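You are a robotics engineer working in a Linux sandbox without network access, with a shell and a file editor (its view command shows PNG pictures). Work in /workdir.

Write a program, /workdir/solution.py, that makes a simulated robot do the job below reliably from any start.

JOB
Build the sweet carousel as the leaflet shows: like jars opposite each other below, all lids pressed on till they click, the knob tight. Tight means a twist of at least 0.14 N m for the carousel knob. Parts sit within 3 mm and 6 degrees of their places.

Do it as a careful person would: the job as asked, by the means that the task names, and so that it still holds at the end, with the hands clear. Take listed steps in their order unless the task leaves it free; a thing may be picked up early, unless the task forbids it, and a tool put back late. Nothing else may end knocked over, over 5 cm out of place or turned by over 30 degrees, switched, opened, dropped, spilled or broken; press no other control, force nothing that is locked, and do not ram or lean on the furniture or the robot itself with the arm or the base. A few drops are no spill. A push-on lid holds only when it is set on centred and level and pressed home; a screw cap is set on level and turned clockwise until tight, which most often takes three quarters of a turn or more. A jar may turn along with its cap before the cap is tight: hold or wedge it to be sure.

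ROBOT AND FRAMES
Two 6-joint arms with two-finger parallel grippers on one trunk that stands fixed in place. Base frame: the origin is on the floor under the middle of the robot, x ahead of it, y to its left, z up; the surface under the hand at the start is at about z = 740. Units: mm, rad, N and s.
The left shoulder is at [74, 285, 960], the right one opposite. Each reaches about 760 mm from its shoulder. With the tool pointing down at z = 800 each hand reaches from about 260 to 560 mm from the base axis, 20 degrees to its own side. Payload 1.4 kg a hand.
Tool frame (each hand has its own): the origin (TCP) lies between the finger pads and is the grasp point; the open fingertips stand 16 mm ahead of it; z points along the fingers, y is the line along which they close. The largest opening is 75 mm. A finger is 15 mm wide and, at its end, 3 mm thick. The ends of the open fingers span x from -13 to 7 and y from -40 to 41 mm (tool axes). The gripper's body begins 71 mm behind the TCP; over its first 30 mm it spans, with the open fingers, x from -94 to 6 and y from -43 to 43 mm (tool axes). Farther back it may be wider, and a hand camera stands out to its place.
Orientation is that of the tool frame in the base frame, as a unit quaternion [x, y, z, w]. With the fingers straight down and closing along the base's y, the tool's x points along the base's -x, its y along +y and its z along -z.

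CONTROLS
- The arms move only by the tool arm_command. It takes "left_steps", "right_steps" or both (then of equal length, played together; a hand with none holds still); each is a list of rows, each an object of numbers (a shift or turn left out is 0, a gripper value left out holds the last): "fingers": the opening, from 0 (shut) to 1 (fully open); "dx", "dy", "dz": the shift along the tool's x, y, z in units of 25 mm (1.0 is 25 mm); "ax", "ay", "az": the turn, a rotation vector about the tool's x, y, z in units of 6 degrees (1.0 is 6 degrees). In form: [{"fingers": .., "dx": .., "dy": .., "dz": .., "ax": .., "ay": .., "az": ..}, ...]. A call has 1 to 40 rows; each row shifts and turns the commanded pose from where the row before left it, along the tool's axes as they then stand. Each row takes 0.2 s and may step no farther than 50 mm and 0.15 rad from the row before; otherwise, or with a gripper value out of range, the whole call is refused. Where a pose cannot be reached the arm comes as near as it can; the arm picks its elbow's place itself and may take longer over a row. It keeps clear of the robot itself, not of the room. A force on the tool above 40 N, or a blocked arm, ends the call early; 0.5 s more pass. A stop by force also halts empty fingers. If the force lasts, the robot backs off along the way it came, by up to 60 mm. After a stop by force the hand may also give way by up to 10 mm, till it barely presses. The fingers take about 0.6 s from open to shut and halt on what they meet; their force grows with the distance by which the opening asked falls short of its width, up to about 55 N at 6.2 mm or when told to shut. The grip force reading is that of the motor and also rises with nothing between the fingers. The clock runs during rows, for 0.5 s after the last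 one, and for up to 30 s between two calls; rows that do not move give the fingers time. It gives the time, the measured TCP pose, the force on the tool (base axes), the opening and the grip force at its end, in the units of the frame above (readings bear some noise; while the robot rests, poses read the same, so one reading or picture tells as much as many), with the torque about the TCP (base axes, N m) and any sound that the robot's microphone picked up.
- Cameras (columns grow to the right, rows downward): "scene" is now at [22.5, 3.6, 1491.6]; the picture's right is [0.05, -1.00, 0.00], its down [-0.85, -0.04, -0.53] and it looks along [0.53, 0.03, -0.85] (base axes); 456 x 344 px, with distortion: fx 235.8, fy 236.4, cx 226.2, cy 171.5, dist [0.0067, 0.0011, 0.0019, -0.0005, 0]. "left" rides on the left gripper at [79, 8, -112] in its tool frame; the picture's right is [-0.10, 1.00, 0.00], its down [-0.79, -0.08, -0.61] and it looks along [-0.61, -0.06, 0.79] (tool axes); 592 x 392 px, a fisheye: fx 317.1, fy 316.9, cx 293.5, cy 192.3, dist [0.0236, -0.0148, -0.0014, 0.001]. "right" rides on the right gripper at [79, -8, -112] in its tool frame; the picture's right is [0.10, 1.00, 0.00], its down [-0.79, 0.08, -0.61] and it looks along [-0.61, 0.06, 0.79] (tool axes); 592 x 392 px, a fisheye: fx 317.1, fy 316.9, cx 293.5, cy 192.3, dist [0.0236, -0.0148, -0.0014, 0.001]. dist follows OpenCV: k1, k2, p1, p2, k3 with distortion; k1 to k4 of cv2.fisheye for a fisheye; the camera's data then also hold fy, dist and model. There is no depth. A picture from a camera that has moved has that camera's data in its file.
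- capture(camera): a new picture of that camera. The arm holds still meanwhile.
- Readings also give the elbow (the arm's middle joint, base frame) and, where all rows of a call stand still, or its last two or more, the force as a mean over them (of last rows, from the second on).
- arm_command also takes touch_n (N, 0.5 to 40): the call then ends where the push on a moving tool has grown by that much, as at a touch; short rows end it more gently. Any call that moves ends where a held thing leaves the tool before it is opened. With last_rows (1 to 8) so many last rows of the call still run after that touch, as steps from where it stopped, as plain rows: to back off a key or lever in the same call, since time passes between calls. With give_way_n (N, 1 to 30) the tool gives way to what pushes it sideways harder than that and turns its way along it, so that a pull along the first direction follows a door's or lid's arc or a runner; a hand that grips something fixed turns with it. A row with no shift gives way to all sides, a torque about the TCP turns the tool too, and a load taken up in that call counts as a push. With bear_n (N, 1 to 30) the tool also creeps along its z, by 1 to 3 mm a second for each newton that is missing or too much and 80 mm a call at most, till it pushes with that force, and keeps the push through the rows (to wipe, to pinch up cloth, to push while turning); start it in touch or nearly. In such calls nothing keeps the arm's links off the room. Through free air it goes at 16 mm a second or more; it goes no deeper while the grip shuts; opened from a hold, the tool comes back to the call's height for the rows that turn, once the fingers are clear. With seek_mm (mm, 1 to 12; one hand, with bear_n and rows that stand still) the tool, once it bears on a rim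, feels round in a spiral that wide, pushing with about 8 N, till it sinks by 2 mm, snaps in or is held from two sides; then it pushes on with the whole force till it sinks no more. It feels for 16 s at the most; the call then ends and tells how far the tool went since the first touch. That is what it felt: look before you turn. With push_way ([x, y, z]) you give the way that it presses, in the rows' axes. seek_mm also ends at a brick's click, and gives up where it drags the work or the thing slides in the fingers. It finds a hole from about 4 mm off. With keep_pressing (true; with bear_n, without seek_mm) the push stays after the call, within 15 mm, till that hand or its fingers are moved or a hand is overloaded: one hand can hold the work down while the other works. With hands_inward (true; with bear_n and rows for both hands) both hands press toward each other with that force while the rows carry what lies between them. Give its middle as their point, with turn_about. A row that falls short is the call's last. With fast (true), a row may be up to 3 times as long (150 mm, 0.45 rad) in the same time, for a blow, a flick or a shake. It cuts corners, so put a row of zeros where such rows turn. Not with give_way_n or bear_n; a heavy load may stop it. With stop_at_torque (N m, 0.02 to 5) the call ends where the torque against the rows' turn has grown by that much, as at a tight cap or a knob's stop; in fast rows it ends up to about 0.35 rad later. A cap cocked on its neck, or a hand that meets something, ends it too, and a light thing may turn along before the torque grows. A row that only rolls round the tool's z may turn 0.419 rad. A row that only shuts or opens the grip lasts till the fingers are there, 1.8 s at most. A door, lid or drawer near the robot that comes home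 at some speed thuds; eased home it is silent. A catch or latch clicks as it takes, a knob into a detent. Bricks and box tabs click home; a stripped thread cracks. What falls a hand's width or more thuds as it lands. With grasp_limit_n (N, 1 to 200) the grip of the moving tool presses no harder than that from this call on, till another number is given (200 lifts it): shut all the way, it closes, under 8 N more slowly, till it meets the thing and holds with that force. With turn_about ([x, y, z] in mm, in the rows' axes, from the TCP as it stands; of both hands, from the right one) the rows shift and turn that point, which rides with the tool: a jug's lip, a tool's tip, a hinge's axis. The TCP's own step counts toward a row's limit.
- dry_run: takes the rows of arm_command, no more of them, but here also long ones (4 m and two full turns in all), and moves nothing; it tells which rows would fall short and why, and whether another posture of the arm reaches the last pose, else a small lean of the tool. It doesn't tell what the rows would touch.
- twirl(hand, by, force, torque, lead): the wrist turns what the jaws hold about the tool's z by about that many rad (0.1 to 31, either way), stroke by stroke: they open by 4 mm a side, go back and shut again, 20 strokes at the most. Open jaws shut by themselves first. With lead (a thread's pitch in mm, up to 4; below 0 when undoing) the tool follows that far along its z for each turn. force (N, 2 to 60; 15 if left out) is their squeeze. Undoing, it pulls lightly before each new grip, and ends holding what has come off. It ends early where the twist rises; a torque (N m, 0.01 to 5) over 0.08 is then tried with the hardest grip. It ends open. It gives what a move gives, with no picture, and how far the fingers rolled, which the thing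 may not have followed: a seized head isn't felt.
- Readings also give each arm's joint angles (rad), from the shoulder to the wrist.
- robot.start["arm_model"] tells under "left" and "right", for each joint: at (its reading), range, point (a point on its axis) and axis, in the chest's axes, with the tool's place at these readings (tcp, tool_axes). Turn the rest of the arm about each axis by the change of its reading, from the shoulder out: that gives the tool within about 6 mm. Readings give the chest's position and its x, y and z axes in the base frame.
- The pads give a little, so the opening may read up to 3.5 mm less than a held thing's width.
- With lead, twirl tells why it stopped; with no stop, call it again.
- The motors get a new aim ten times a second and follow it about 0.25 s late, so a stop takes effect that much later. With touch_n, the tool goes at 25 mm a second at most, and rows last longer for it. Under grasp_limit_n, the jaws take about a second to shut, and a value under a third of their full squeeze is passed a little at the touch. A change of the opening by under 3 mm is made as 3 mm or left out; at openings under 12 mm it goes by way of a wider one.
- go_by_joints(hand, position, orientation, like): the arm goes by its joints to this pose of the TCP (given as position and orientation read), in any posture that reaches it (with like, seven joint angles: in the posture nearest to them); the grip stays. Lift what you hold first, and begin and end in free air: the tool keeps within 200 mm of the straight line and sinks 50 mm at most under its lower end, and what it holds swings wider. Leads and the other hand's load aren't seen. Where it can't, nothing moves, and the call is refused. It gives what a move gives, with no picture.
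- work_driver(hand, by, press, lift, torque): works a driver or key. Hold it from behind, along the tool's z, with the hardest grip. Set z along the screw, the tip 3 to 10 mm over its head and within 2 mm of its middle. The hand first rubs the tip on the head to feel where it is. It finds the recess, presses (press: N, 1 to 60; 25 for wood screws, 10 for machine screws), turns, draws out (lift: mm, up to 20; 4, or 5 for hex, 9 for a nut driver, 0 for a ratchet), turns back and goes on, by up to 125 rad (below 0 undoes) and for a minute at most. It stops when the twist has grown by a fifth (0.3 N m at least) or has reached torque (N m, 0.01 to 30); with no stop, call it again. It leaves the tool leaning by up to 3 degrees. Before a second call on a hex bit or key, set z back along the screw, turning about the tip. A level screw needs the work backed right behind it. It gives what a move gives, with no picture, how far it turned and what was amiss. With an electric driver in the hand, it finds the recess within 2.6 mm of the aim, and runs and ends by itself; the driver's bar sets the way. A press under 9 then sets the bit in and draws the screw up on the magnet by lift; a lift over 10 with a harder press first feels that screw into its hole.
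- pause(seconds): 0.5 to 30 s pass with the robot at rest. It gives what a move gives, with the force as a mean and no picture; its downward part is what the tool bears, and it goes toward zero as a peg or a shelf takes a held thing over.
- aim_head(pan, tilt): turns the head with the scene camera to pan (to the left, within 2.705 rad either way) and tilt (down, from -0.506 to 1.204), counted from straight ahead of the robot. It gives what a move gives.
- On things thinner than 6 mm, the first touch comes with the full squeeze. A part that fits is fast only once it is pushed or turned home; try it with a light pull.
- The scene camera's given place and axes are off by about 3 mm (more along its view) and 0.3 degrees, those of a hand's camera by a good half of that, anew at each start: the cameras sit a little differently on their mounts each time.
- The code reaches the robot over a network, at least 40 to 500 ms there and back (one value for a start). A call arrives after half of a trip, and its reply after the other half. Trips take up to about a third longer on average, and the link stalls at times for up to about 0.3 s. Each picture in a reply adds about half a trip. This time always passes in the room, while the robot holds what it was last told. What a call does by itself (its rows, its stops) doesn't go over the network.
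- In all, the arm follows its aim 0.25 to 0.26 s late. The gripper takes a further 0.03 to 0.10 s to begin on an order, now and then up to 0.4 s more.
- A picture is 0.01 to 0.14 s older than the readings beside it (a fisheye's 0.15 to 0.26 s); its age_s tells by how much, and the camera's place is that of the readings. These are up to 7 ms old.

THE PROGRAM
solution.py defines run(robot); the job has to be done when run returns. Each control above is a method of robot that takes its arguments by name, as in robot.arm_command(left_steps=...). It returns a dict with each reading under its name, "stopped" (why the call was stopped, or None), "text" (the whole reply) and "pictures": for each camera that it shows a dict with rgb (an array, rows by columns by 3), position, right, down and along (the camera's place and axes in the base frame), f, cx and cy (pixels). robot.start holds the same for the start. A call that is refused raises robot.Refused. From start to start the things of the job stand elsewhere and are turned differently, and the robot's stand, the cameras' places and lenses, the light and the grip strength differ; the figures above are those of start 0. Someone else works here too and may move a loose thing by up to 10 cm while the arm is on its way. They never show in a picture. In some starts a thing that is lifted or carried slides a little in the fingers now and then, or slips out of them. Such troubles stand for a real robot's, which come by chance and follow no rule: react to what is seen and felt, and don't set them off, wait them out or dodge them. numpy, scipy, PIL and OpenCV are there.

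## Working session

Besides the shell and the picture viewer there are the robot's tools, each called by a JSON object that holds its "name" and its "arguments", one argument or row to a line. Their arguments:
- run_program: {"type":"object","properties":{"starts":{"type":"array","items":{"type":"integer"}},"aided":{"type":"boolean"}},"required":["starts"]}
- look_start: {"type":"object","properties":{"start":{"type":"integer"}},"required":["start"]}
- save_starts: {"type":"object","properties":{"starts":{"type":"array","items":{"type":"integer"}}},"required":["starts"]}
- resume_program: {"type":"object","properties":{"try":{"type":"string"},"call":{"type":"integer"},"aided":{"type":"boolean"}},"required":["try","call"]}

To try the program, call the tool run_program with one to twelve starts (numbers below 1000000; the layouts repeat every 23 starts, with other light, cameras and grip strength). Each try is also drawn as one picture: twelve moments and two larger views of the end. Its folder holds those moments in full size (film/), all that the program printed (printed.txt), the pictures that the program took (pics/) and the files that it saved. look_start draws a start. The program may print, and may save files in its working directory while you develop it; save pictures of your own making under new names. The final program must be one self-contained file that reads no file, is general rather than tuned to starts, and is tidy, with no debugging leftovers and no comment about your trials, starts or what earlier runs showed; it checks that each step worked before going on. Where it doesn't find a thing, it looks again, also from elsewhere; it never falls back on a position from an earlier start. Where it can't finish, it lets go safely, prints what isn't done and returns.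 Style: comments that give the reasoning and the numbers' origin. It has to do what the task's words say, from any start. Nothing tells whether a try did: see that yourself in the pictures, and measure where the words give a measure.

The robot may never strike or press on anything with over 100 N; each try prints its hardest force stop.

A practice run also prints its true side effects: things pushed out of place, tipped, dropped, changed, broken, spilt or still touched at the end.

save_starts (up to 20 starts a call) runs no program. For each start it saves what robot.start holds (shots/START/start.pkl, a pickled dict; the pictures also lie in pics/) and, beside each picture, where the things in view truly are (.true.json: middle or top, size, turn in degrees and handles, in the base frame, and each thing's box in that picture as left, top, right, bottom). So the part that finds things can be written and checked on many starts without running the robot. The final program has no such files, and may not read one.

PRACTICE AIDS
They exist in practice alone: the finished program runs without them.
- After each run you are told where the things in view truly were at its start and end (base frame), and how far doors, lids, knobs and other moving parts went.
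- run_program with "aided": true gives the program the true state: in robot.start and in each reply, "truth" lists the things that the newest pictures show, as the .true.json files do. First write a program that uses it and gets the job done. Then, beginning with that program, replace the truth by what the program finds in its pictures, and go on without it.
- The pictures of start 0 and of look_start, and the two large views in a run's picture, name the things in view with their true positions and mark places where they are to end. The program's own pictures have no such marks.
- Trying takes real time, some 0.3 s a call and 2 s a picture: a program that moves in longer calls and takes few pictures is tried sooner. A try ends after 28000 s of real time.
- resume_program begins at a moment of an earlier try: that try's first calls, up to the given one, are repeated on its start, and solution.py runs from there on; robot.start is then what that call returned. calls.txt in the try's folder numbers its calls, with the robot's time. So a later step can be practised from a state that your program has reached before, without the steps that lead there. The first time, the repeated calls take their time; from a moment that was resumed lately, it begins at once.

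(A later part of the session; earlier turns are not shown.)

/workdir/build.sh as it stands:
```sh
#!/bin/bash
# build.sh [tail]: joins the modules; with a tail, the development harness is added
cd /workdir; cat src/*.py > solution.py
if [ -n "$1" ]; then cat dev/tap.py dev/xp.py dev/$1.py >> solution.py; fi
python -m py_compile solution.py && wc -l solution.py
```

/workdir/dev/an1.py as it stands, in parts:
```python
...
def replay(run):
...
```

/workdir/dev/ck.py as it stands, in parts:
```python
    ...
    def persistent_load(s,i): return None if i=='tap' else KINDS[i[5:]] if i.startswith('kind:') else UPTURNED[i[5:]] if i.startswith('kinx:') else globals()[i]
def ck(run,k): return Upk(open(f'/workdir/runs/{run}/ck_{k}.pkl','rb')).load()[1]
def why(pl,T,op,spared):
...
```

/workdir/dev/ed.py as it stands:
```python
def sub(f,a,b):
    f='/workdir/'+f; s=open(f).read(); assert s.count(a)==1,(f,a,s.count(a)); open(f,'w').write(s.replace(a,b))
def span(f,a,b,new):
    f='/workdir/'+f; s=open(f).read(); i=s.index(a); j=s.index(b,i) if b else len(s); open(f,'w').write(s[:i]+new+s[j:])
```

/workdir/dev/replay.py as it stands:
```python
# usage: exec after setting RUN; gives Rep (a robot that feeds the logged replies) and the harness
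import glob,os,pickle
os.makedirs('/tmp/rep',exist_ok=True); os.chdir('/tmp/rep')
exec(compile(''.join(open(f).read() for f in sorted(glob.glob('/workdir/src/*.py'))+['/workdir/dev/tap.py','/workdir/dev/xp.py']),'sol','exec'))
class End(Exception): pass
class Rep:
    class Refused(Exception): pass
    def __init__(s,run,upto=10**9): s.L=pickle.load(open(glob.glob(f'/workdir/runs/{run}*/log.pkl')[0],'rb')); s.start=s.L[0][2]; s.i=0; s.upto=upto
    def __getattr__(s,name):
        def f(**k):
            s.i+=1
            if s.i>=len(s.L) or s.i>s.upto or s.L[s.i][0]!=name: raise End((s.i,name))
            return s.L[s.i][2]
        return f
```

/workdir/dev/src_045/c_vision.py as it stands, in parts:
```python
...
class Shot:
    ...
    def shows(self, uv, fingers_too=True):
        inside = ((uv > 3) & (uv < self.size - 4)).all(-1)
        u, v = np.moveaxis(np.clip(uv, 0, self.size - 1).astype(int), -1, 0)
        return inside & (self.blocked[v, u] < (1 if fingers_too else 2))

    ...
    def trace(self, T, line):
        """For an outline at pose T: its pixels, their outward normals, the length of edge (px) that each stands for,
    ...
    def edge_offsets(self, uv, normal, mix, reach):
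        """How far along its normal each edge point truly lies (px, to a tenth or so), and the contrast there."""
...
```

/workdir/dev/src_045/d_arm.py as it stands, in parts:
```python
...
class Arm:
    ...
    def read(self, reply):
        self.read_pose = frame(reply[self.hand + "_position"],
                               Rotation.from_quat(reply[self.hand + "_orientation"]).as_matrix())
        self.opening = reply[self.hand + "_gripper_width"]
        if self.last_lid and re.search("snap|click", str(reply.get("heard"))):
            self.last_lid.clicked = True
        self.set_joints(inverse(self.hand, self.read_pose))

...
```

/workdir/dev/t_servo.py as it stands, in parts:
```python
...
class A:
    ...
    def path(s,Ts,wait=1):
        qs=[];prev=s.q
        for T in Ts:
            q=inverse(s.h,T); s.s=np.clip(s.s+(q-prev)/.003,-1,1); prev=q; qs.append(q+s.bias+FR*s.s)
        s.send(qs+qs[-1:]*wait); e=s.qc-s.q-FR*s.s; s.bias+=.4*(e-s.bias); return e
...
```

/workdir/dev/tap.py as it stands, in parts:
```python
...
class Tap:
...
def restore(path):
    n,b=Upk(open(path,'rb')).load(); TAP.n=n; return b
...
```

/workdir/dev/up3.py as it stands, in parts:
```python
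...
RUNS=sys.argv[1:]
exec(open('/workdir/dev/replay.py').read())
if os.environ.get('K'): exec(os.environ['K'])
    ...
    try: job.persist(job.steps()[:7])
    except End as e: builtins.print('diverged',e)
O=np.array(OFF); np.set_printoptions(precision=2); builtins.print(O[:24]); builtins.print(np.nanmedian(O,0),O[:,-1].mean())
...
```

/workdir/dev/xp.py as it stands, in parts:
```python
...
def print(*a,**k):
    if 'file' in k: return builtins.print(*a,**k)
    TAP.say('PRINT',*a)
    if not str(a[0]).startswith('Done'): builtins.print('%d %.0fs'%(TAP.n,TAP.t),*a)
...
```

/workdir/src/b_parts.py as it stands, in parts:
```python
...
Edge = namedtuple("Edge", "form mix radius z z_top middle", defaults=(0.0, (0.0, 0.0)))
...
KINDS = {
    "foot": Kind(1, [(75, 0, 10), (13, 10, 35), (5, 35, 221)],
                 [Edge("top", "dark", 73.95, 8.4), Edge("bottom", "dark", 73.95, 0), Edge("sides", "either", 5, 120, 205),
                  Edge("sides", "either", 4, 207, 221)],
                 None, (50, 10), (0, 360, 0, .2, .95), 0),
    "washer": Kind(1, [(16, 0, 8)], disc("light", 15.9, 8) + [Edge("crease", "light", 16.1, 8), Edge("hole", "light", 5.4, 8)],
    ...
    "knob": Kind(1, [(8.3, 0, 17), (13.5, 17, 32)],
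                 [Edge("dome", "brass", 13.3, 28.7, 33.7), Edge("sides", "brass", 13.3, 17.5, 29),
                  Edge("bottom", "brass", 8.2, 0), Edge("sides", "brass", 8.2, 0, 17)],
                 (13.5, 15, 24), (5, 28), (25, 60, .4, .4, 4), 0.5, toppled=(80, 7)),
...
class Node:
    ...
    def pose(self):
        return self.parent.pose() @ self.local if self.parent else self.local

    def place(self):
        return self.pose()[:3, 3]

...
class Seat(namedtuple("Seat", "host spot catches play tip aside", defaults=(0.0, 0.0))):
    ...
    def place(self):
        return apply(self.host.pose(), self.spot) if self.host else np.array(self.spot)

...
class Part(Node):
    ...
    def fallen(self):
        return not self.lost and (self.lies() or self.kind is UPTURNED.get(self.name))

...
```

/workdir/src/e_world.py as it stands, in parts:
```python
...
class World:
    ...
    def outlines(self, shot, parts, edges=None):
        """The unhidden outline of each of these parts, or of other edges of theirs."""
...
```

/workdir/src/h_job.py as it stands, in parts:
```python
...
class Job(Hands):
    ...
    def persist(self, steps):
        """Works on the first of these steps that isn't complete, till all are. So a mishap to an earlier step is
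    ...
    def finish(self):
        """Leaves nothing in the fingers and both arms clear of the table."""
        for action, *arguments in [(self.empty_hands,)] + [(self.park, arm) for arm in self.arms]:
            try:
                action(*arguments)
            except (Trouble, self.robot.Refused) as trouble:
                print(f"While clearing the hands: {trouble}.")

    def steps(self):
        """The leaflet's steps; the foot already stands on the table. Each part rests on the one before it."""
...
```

```bash
cd /workdir && PYTHONPATH=dev python - <<'E'
from ed import *
sub('src/b_parts.py','''[Edge("dome", "brass", 13.3, 28.7, 33.7), Edge("sides", "brass", 13.3, 17.5, 29),
                  Edge("bottom", "brass", 8.2, 0), Edge("sides", "brass", 8.2, 0, 17)],''','''[Edge("dome", "brass", 13.3, 28.7, 33.3), Edge("sides", "brass", 13.7, 17.5, 28),
                  Edge("bottom", "brass", 8.5, 0), Edge("sides", "brass", 8.7, 0, 14)],''')
E
cat > dev/offs.py <<'E'
import sys,collections
RUNS=sys.argv[1:]
exec(open('/workdir/dev/replay.py').read())
if os.environ.get('K'): exec(os.environ['K'])
OFF=collections.defaultdict(list); SH=collections.defaultdict(list); _l=_look
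def look(s,cam):
    shot=_l(s,cam)
    near=[k for k in s.parts if cam!='scene' and k.sighting and not k.lost and not k.fallen() and np.linalg.norm(k.place()-shot.camera.place())<230]
    for k,line in s.outlines(shot,near).items():
        where='held' if isinstance(k.parent,Arm) else 'seat' if k.parent else 'table'; SH[k.name,where].append(k.sighting.share)
        if not k.sighting.share: continue
        uv,nrm,ln,rate=shot.trace(k.pose(),line); sh=shot.shows(uv,k.parent is not shot.camera.parent); off,con=shot.edge_offsets(uv,nrm,line.mix,4); sc=np.linalg.norm(k.place()-shot.camera.place())/317
        for e in range(len(k.kind.edges)):
            m=sh&(line.edge==e)
            if (m&(con>10)).sum()>2: OFF[k.name,min(e,3) if k.kind.pockets else e].append((np.median(off[m&(con>10)])*sc,((abs(off)<1)&(con>10))[m].mean()))
    return shot
World.look=look
for run in RUNS:
    rep=Rep(run); TAP=Tap(rep)
    for k in range(9):
        if not os.path.exists(f'/workdir/runs/{run}/ck_{k}.pkl'): continue
        job=TAP.job=restore(f'/workdir/runs/{run}/ck_{k}.pkl'); rep.i=TAP.n
        try: job.persist(job.steps()[:k+1])
        except (End,Trouble) as e: builtins.print('diverged',k,e)
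for (n,e),v in sorted(OFF.items()):
    v=np.array(v); builtins.print('%-11s %-7s r%5.1f n%4d off %5.2f iqr %.2f found %.2f'%(n,KINDS[n].edges[e].form,KINDS[n].edges[e].radius,len(v),np.median(v[:,0]),np.subtract(*np.percentile(v[:,0],[75,25])),v[:,1].mean()))
for k,v in sorted(SH.items()): builtins.print(*k,len(v),'miss %.2f'%np.mean(np.array(v)==0),'p10 %.2f med %.2f'%tuple(np.percentile(v,[10,50])),end=' | ')
E
time (OMP_NUM_THREADS=1 python dev/offs.py 045_start46 045_start47 045_start48 045_start49 > /tmp/o1.txt & OMP_NUM_THREADS=1 python dev/offs.py 045_start51 045_start52 045_start53 045_start54 > /tmp/o2.txt; wait); paste <(grep -v diverged /tmp/o1.txt | head -n -1) <(grep -v diverged /tmp/o2.txt | head -n -1 | cut -c27-); grep -c diverged /tmp/o1.txt /tmp/o2.txt; tail -1 /tmp/o1.txt
```

```text
blue lid    top     r 18.6 n 143 off -0.03 iqr 0.13 found 0.93	 n 139 off  0.01 iqr 0.13 found 0.92
blue lid    bottom  r 18.6 n 128 off -0.02 iqr 0.09 found 0.98	 n 125 off -0.01 iqr 0.08 found 0.99
blue lid    sides   r 18.6 n 127 off  0.23 iqr 0.19 found 0.86	 n 128 off  0.28 iqr 0.19 found 0.84
foot        top     r 74.0 n   3 off  0.12 iqr 0.52 found 0.37	 n   4 off -0.12 iqr 0.05 found 0.58
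foot        bottom  r 74.0 n   2 off -0.28 iqr 0.11 found 0.83	 n   1 off  0.20 iqr 0.00 found 1.00
foot        sides   r  5.0 n   5 off -0.15 iqr 0.03 found 0.72	 n   7 off -0.37 iqr 0.22 found 0.67
grape jar   low     r 27.0 n  76 off  0.04 iqr 0.11 found 1.00	 n   1 off -0.85 iqr 0.00 found 0.50
grape jar   high    r 27.0 n  79 off  0.08 iqr 0.10 found 0.99	 n  78 off  0.02 iqr 0.12 found 1.00
grape jar   sides   r 27.0 n  78 off  0.12 iqr 0.15 found 0.94	 n  88 off  0.05 iqr 0.14 found 0.98
knob        dome    r 13.3 n  48 off -0.01 iqr 0.42 found 0.77	 n  88 off  0.15 iqr 0.16 found 0.94
knob        sides   r 13.7 n  48 off -0.02 iqr 0.17 found 0.92	 n  47 off  0.11 iqr 0.42 found 0.83
knob        bottom  r  8.5 n  54 off -0.01 iqr 0.23 found 0.94	 n  45 off -0.05 iqr 0.22 found 0.95
knob        sides   r  8.7 n  48 off  0.02 iqr 0.16 found 0.97	 n  54 off -0.05 iqr 0.17 found 0.93
large tier  top     r 97.6 n  53 off -0.07 iqr 0.13 found 0.94	 n  50 off -0.00 iqr 0.14 found 0.98
large tier  bottom  r 97.6 n  38 off  0.05 iqr 0.27 found 0.96	 n  54 off -0.02 iqr 0.11 found 0.98
large tier  hole    r  5.1 n  15 off -0.39 iqr 0.23 found 0.79	 n  39 off  0.01 iqr 0.17 found 0.96
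large tier  hole    r 28.2 n 122 off  0.04 iqr 0.34 found 0.69	 n  19 off -0.33 iqr 0.16 found 0.90
lemon jar   low     r 27.0 n  84 off  0.06 iqr 0.09 found 1.00	 n 123 off  0.02 iqr 0.33 found 0.71
lemon jar   high    r 27.0 n  91 off  0.07 iqr 0.12 found 0.99	 n 100 off  0.05 iqr 0.10 found 0.99
lemon jar   sides   r 27.0 n  91 off  0.14 iqr 0.14 found 0.93	 n 107 off  0.05 iqr 0.13 found 0.99
mint jar    low     r 23.0 n 153 off -0.01 iqr 0.10 found 1.00	 n 105 off  0.13 iqr 0.16 found 0.91
mint jar    high    r 23.0 n 161 off -0.00 iqr 0.12 found 0.97	 n 138 off  0.02 iqr 0.09 found 0.99
mint jar    sides   r 23.0 n 159 off  0.13 iqr 0.18 found 0.93	 n 143 off -0.01 iqr 0.11 found 0.95
sleeve      rim     r 11.0 n  10 off  0.02 iqr 0.18 found 0.84	 n 143 off  0.15 iqr 0.17 found 0.92
sleeve      hole    r  5.3 n   9 off  0.31 iqr 0.30 found 0.44	 n  31 off  0.03 iqr 0.17 found 0.84
sleeve      sides   r 11.0 n  28 off  0.03 iqr 0.10 found 0.83	 n  29 off  0.15 iqr 0.84 found 0.46
sleeve      bottom  r 11.0 n  10 off -0.06 iqr 0.07 found 0.93	 n  42 off  0.04 iqr 0.16 found 0.86
small tier  top     r 81.8 n 101 off -0.12 iqr 0.11 found 0.99	 n  15 off -0.08 iqr 0.07 found 0.79
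small tier  bottom  r 81.8 n  59 off -0.10 iqr 0.18 found 0.97	 n 102 off -0.11 iqr 0.11 found 0.98
small tier  hole    r  5.1 n  27 off -0.39 iqr 0.55 found 0.47	 n  57 off -0.08 iqr 0.18 found 0.98
small tier  hole    r 24.2 n 226 off -0.08 iqr 0.22 found 0.84	 n  31 off -0.17 iqr 0.54 found 0.67
washer      top     r 15.9 n  14 off -0.19 iqr 0.20 found 0.77	 n 220 off -0.08 iqr 0.24 found 0.80
washer      bottom  r 15.9 n  13 off -0.14 iqr 0.16 found 0.76	 n  15 off -0.08 iqr 0.08 found 0.77
washer      sides   r 15.9 n  12 off  0.14 iqr 0.24 found 0.77	 n  14 off -0.09 iqr 0.25 found 0.76
washer      crease  r 16.1 n  12 off  0.01 iqr 0.46 found 0.73	 n  12 off  0.03 iqr 0.15 found 0.79
washer      hole    r  5.4 n   6 off -0.32 iqr 0.14 found 0.58	 n  11 off -0.02 iqr 0.35 found 0.83
white lid   top     r 21.4 n 189 off -0.11 iqr 0.13 found 0.87	 n   6 off -0.28 iqr 0.02 found 0.52
white lid   crease  r 21.9 n 150 off  0.10 iqr 0.19 found 0.79	 n 234 off -0.09 iqr 0.13 found 0.88
white lid   bottom  r 22.0 n 160 off -0.35 iqr 0.21 found 0.78	 n 180 off  0.12 iqr 0.23 found 0.72
white lid   sides   r 22.0 n 146 off  0.15 iqr 0.24 found 0.84	 n 210 off -0.29 iqr 0.24 found 0.81
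	 n 190 off  0.15 iqr 0.20 found 0.87
/tmp/o1.txt:2
/tmp/o2.txt:4
blue lid held 24 miss 0.00 p10 0.85 med 0.90 | blue lid seat 66 miss 0.00 p10 0.91 med 0.99 | blue lid table 54 miss 0.00 p10 0.89 med 1.00 | foot table 8 miss 0.12 p10 0.52 med 0.82 | grape jar held 16 miss 0.00 p10 0.96 med 1.00 | grape jar seat 54 miss 0.00 p10 0.93 med 1.00 | grape jar table 9 miss 0.00 p10 1.00 med 1.00 | knob held 9 miss 0.00 p10 0.73 med 0.85 | knob seat 48 miss 0.00 p10 0.81 med 0.98 | knob table 8 miss 0.00 p10 0.66 med 0.85 | large tier held 8 miss 0.00 p10 0.61 med 0.74 | large tier seat 39 miss 0.00 p10 0.77 med 0.88 | large tier table 6 miss 0.00 p10 0.79 med 0.84 | lemon jar held 16 miss 0.00 p10 0.98 med 1.00 | lemon jar seat 62 miss 0.02 p10 0.93 med 1.00 | lemon jar table 15 miss 0.00 p10 0.94 med 1.00 | mint jar held 24 miss 0.00 p10 0.98 med 1.00 | mint jar seat 88 miss 0.00 p10 0.95 med 0.99 | mint jar table 50 miss 0.02 p10 0.93 med 0.97 | sleeve held 9 miss 0.00 p10 0.80 med 0.83 | sleeve seat 5 miss 0.00 p10 0.83 med 0.94 | sleeve table 18 miss 0.00 p10 0.70 med 0.84 | small tier held 8 miss 0.00 p10 0.88 med 0.90 | small tier seat 78 miss 0.00 p10 0.77 med 0.94 | small tier table 16 miss 0.00 p10 0.91 med 0.99 | washer held 8 miss 0.00 p10 0.76 med 0.82 | washer table 6 miss 0.00 p10 0.71 med 0.78 | white lid held 30 miss 0.00 p10 0.73 med 0.77 | white lid seat 127 miss 0.02 p10 0.66 med 0.92 | white lid table 36 miss 0.00 p10 0.65 med 0.87 | 
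real	6m40.546s
user	12m17.414s
sys	0m2.173s
```

```bash
cd /workdir && PYTHONPATH=dev python - <<'E'
from ed import *
sub('src/h_job.py','''        """Leaves nothing in the fingers and both arms clear of the table."""
        for action, *arguments in [(self.empty_hands,)] + [(self.park, arm) for arm in self.arms]:''','''        """Leaves nothing in the fingers, at the third attempt if need be, and both arms clear of the table."""
        for action, *arguments in 3 * [(self.empty_hands,)] + [(self.park, arm) for arm in self.arms]:''')
E
./build.sh
```

```text
2448 solution.py
```

{"name": "run_program", "arguments": {
  "starts": [56,57]
}}

```text
start 56: the program ran to its end; ended at 1673 s after 643 calls; force stops 0; side effects: none; picture: runs/047_start56/film.png
truly, at the start (base frame, mm): carousel foot middle [470.0, 50.0, 850.0], turned -90.0 degrees; nylon washer middle [315.0, 95.0, 744.0], turned 76.0 degrees; large carousel tier middle [422.0, 396.0, 755.0], turned -73.0 degrees; lemon drop jar middle [555.0, -83.0, 774.0], turned -97.0 degrees; grape drop jar middle [424.0, -413.0, 774.0], turned -140.0 degrees; lemon drop jar middle [493.0, -260.0, 774.0], turned 6.0 degrees; grape drop jar middle [455.0, -76.0, 774.0], turned -101.0 degrees; small carousel tier middle [325.0, 218.0, 770.0], turned -90.0 degrees; mint drop jar middle [431.0, -168.0, 768.0], turned 91.0 degrees; mint drop jar middle [672.0, 60.0, 768.0], turned 70.0 degrees; mint drop jar middle [563.0, -388.0, 768.0], turned -35.0 degrees; spindle sleeve middle [301.0, -12.0, 777.0], turned -123.0 degrees; large jar lid middle [222.0, 29.0, 747.0], turned 54.0 degrees; large jar lid middle [252.0, -234.0, 747.0], turned -116.0 degrees; large jar lid middle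 [376.0, -324.0, 747.0], turned -178.0 degrees; large jar lid middle [282.0, -120.0, 747.0], turned -10.0 degrees
truly, at the end (base frame, mm): carousel foot middle [470.0, 50.0, 850.0], turned -90.0 degrees; large carousel tier middle [471.0, 50.0, 798.0], turned -87.0 degrees; lemon drop jar middle [514.0, 99.0, 821.0], turned 99.0 degrees; grape drop jar middle [518.0, 8.0, 820.0], turned -85.0 degrees; lemon drop jar middle [429.0, 1.0, 820.0], turned -25.0 degrees; grape drop jar middle [422.0, 92.0, 820.0], turned 106.0 degrees; small carousel tier middle [471.0, 50.0, 918.0], turned 31.0 degrees; mint drop jar middle [457.0, 100.0, 919.0], turned 59.0 degrees; mint drop jar middle [435.0, 12.0, 919.0], turned 154.0 degrees; mint drop jar middle [522.0, 39.0, 919.0], turned -167.0 degrees; spindle sleeve middle [470.0, 50.0, 850.0], turned -149.0 degrees; large jar lid middle [429.0, 1.0, 853.0], turned -172.0 degrees; large jar lid middle [422.0, 91.0, 853.0], turned 78.0 degrees; large jar lid middle [514.0, 99.0, 854.0], turned 57.0 degrees; small jar lid middle [457.0, 100.0, 947.0], turned -20.0 degrees; small jar lid middle [522.0, 39.0, 947.0], turned -82.0 degrees
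Done: the washer.
Done: the large tier.
Done: the large jars.
Done: the white lids.
Done: the sleeve.
Done: the small tier.
Done: the knob.
Trying again, as the left arm was stopped: stopped in row 5 (left hand): the held thing left the tool; the commanded pose is now the measured one.
Done: the mint jars.
Done: the blue lids.

start 57: the program ran to its end; ended at 1497 s after 597 calls; force stops 0; side effects: none; picture: runs/047_start57/film.png
truly, at the start (base frame, mm): carousel foot middle [403.0, 474.0, 850.0], turned -45.0 degrees; nylon washer middle [353.0, 241.0, 744.0], turned -66.0 degrees; large carousel tier middle [101.0, 752.0, 755.0], turned 21.0 degrees; lemon drop jar middle [598.0, 422.0, 774.0], turned -129.0 degrees; grape drop jar middle [498.0, 304.0, 774.0], turned -113.0 degrees; lemon drop jar middle [655.0, 314.0, 774.0], turned -39.0 degrees; grape drop jar middle [661.0, 114.0, 774.0], turned -109.0 degrees; small carousel tier middle [190.0, 510.0, 770.0], turned -41.0 degrees; mint drop jar middle [506.0, 561.0, 768.0], turned -130.0 degrees; mint drop jar middle [741.0, 266.0, 768.0], turned -125.0 degrees; mint drop jar middle [573.0, 345.0, 768.0], turned -54.0 degrees; spindle sleeve middle [521.0, 437.0, 777.0], turned 39.0 degrees; large jar lid middle [403.0, 206.0, 747.0], turned -131.0 degrees; large jar lid middle [293.0, 398.0, 747.0], turned -146.0 degrees; large jar lid middle [587.0, 230.0, 747.0], turned 21.0 degrees; large jar lid middle [449.0, 119.0, 747.0], turned -14.0 degrees
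truly, at the end (base frame, mm): large carousel tier middle [404.0, 474.0, 798.0], turned -26.0 degrees; lemon drop jar middle [383.0, 533.0, 820.0], turned 85.0 degrees; grape drop jar middle [344.0, 452.0, 820.0], turned -131.0 degrees; lemon drop jar middle [425.0, 415.0, 820.0], turned -22.0 degrees; small carousel tier middle [403.0, 474.0, 918.0], turned 47.0 degrees; mint drop jar middle [380.0, 427.0, 919.0], turned -47.0 degrees; mint drop jar middle [377.0, 519.0, 919.0], turned -158.0 degrees; mint drop jar middle [456.0, 477.0, 919.0], turned 176.0 degrees; large jar lid middle [425.0, 415.0, 853.0], turned -47.0 degrees; large jar lid middle [344.0, 452.0, 853.0], turned -19.0 degrees; small jar lid middle [456.0, 477.0, 947.0], turned 6.0 degrees; small jar lid middle [380.0, 427.0, 946.0], turned 65.0 degrees; small jar lid middle [377.0, 519.0, 947.0], turned -74.0 degrees; carousel knob middle [403.0, 474.0, 965.0], turned -156.0 degrees
Done: the washer.
Done: the large tier.
Done: the large jars.
Done: the white lids.
Done: the sleeve.
Done: the small tier.
Done: the knob.
Done: the mint jars.
Done: the blue lids.
```

View /workdir/runs/047_start56/film.png

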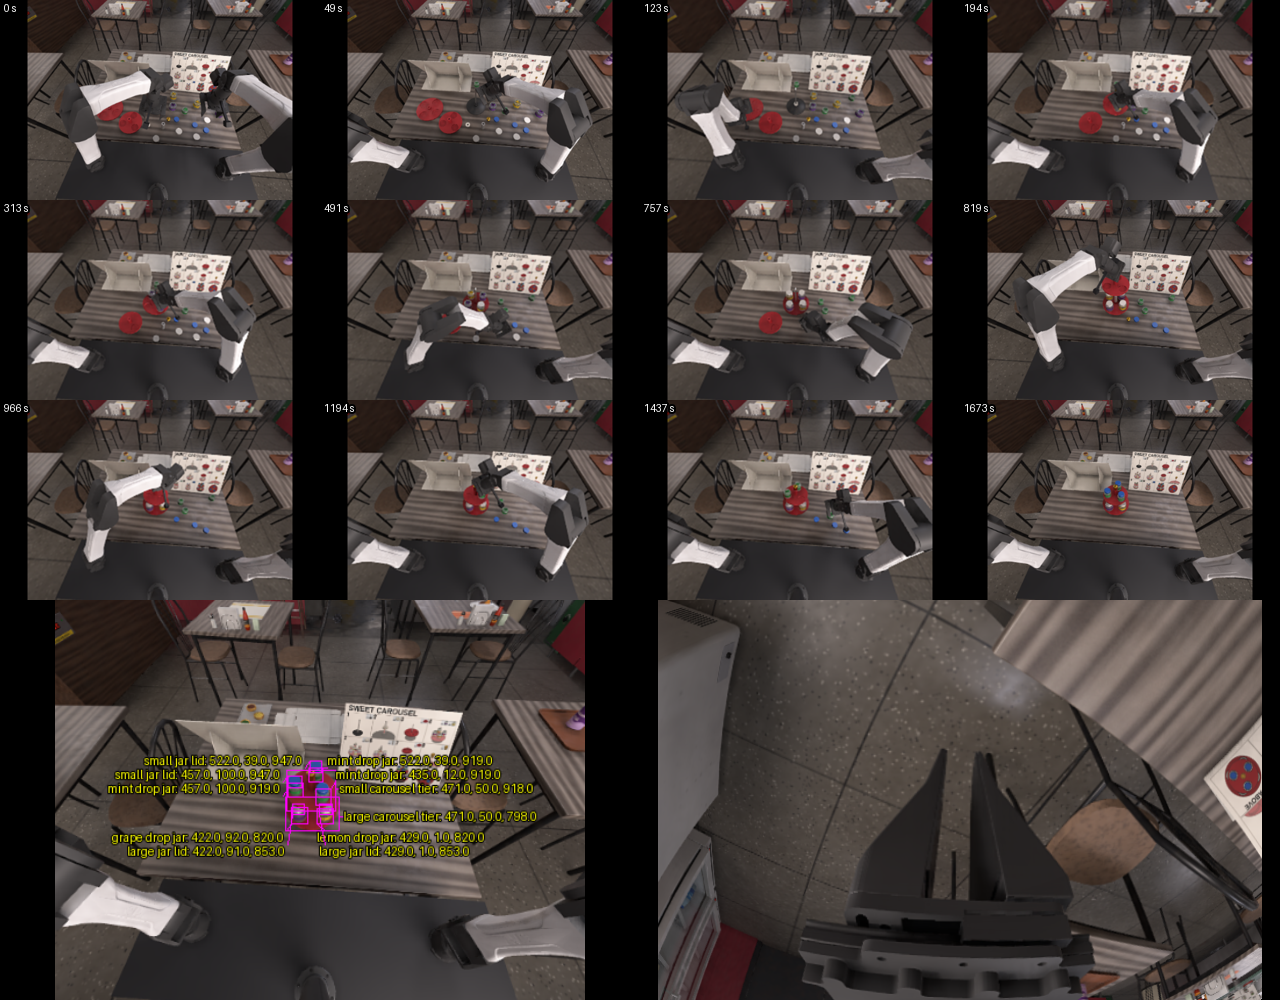

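```bash
cd /workdir && cp solution.py dev/safe_047.py && cp -r src dev/src_048 && ./build.sh t8
```

```text
2561 solution.py
```

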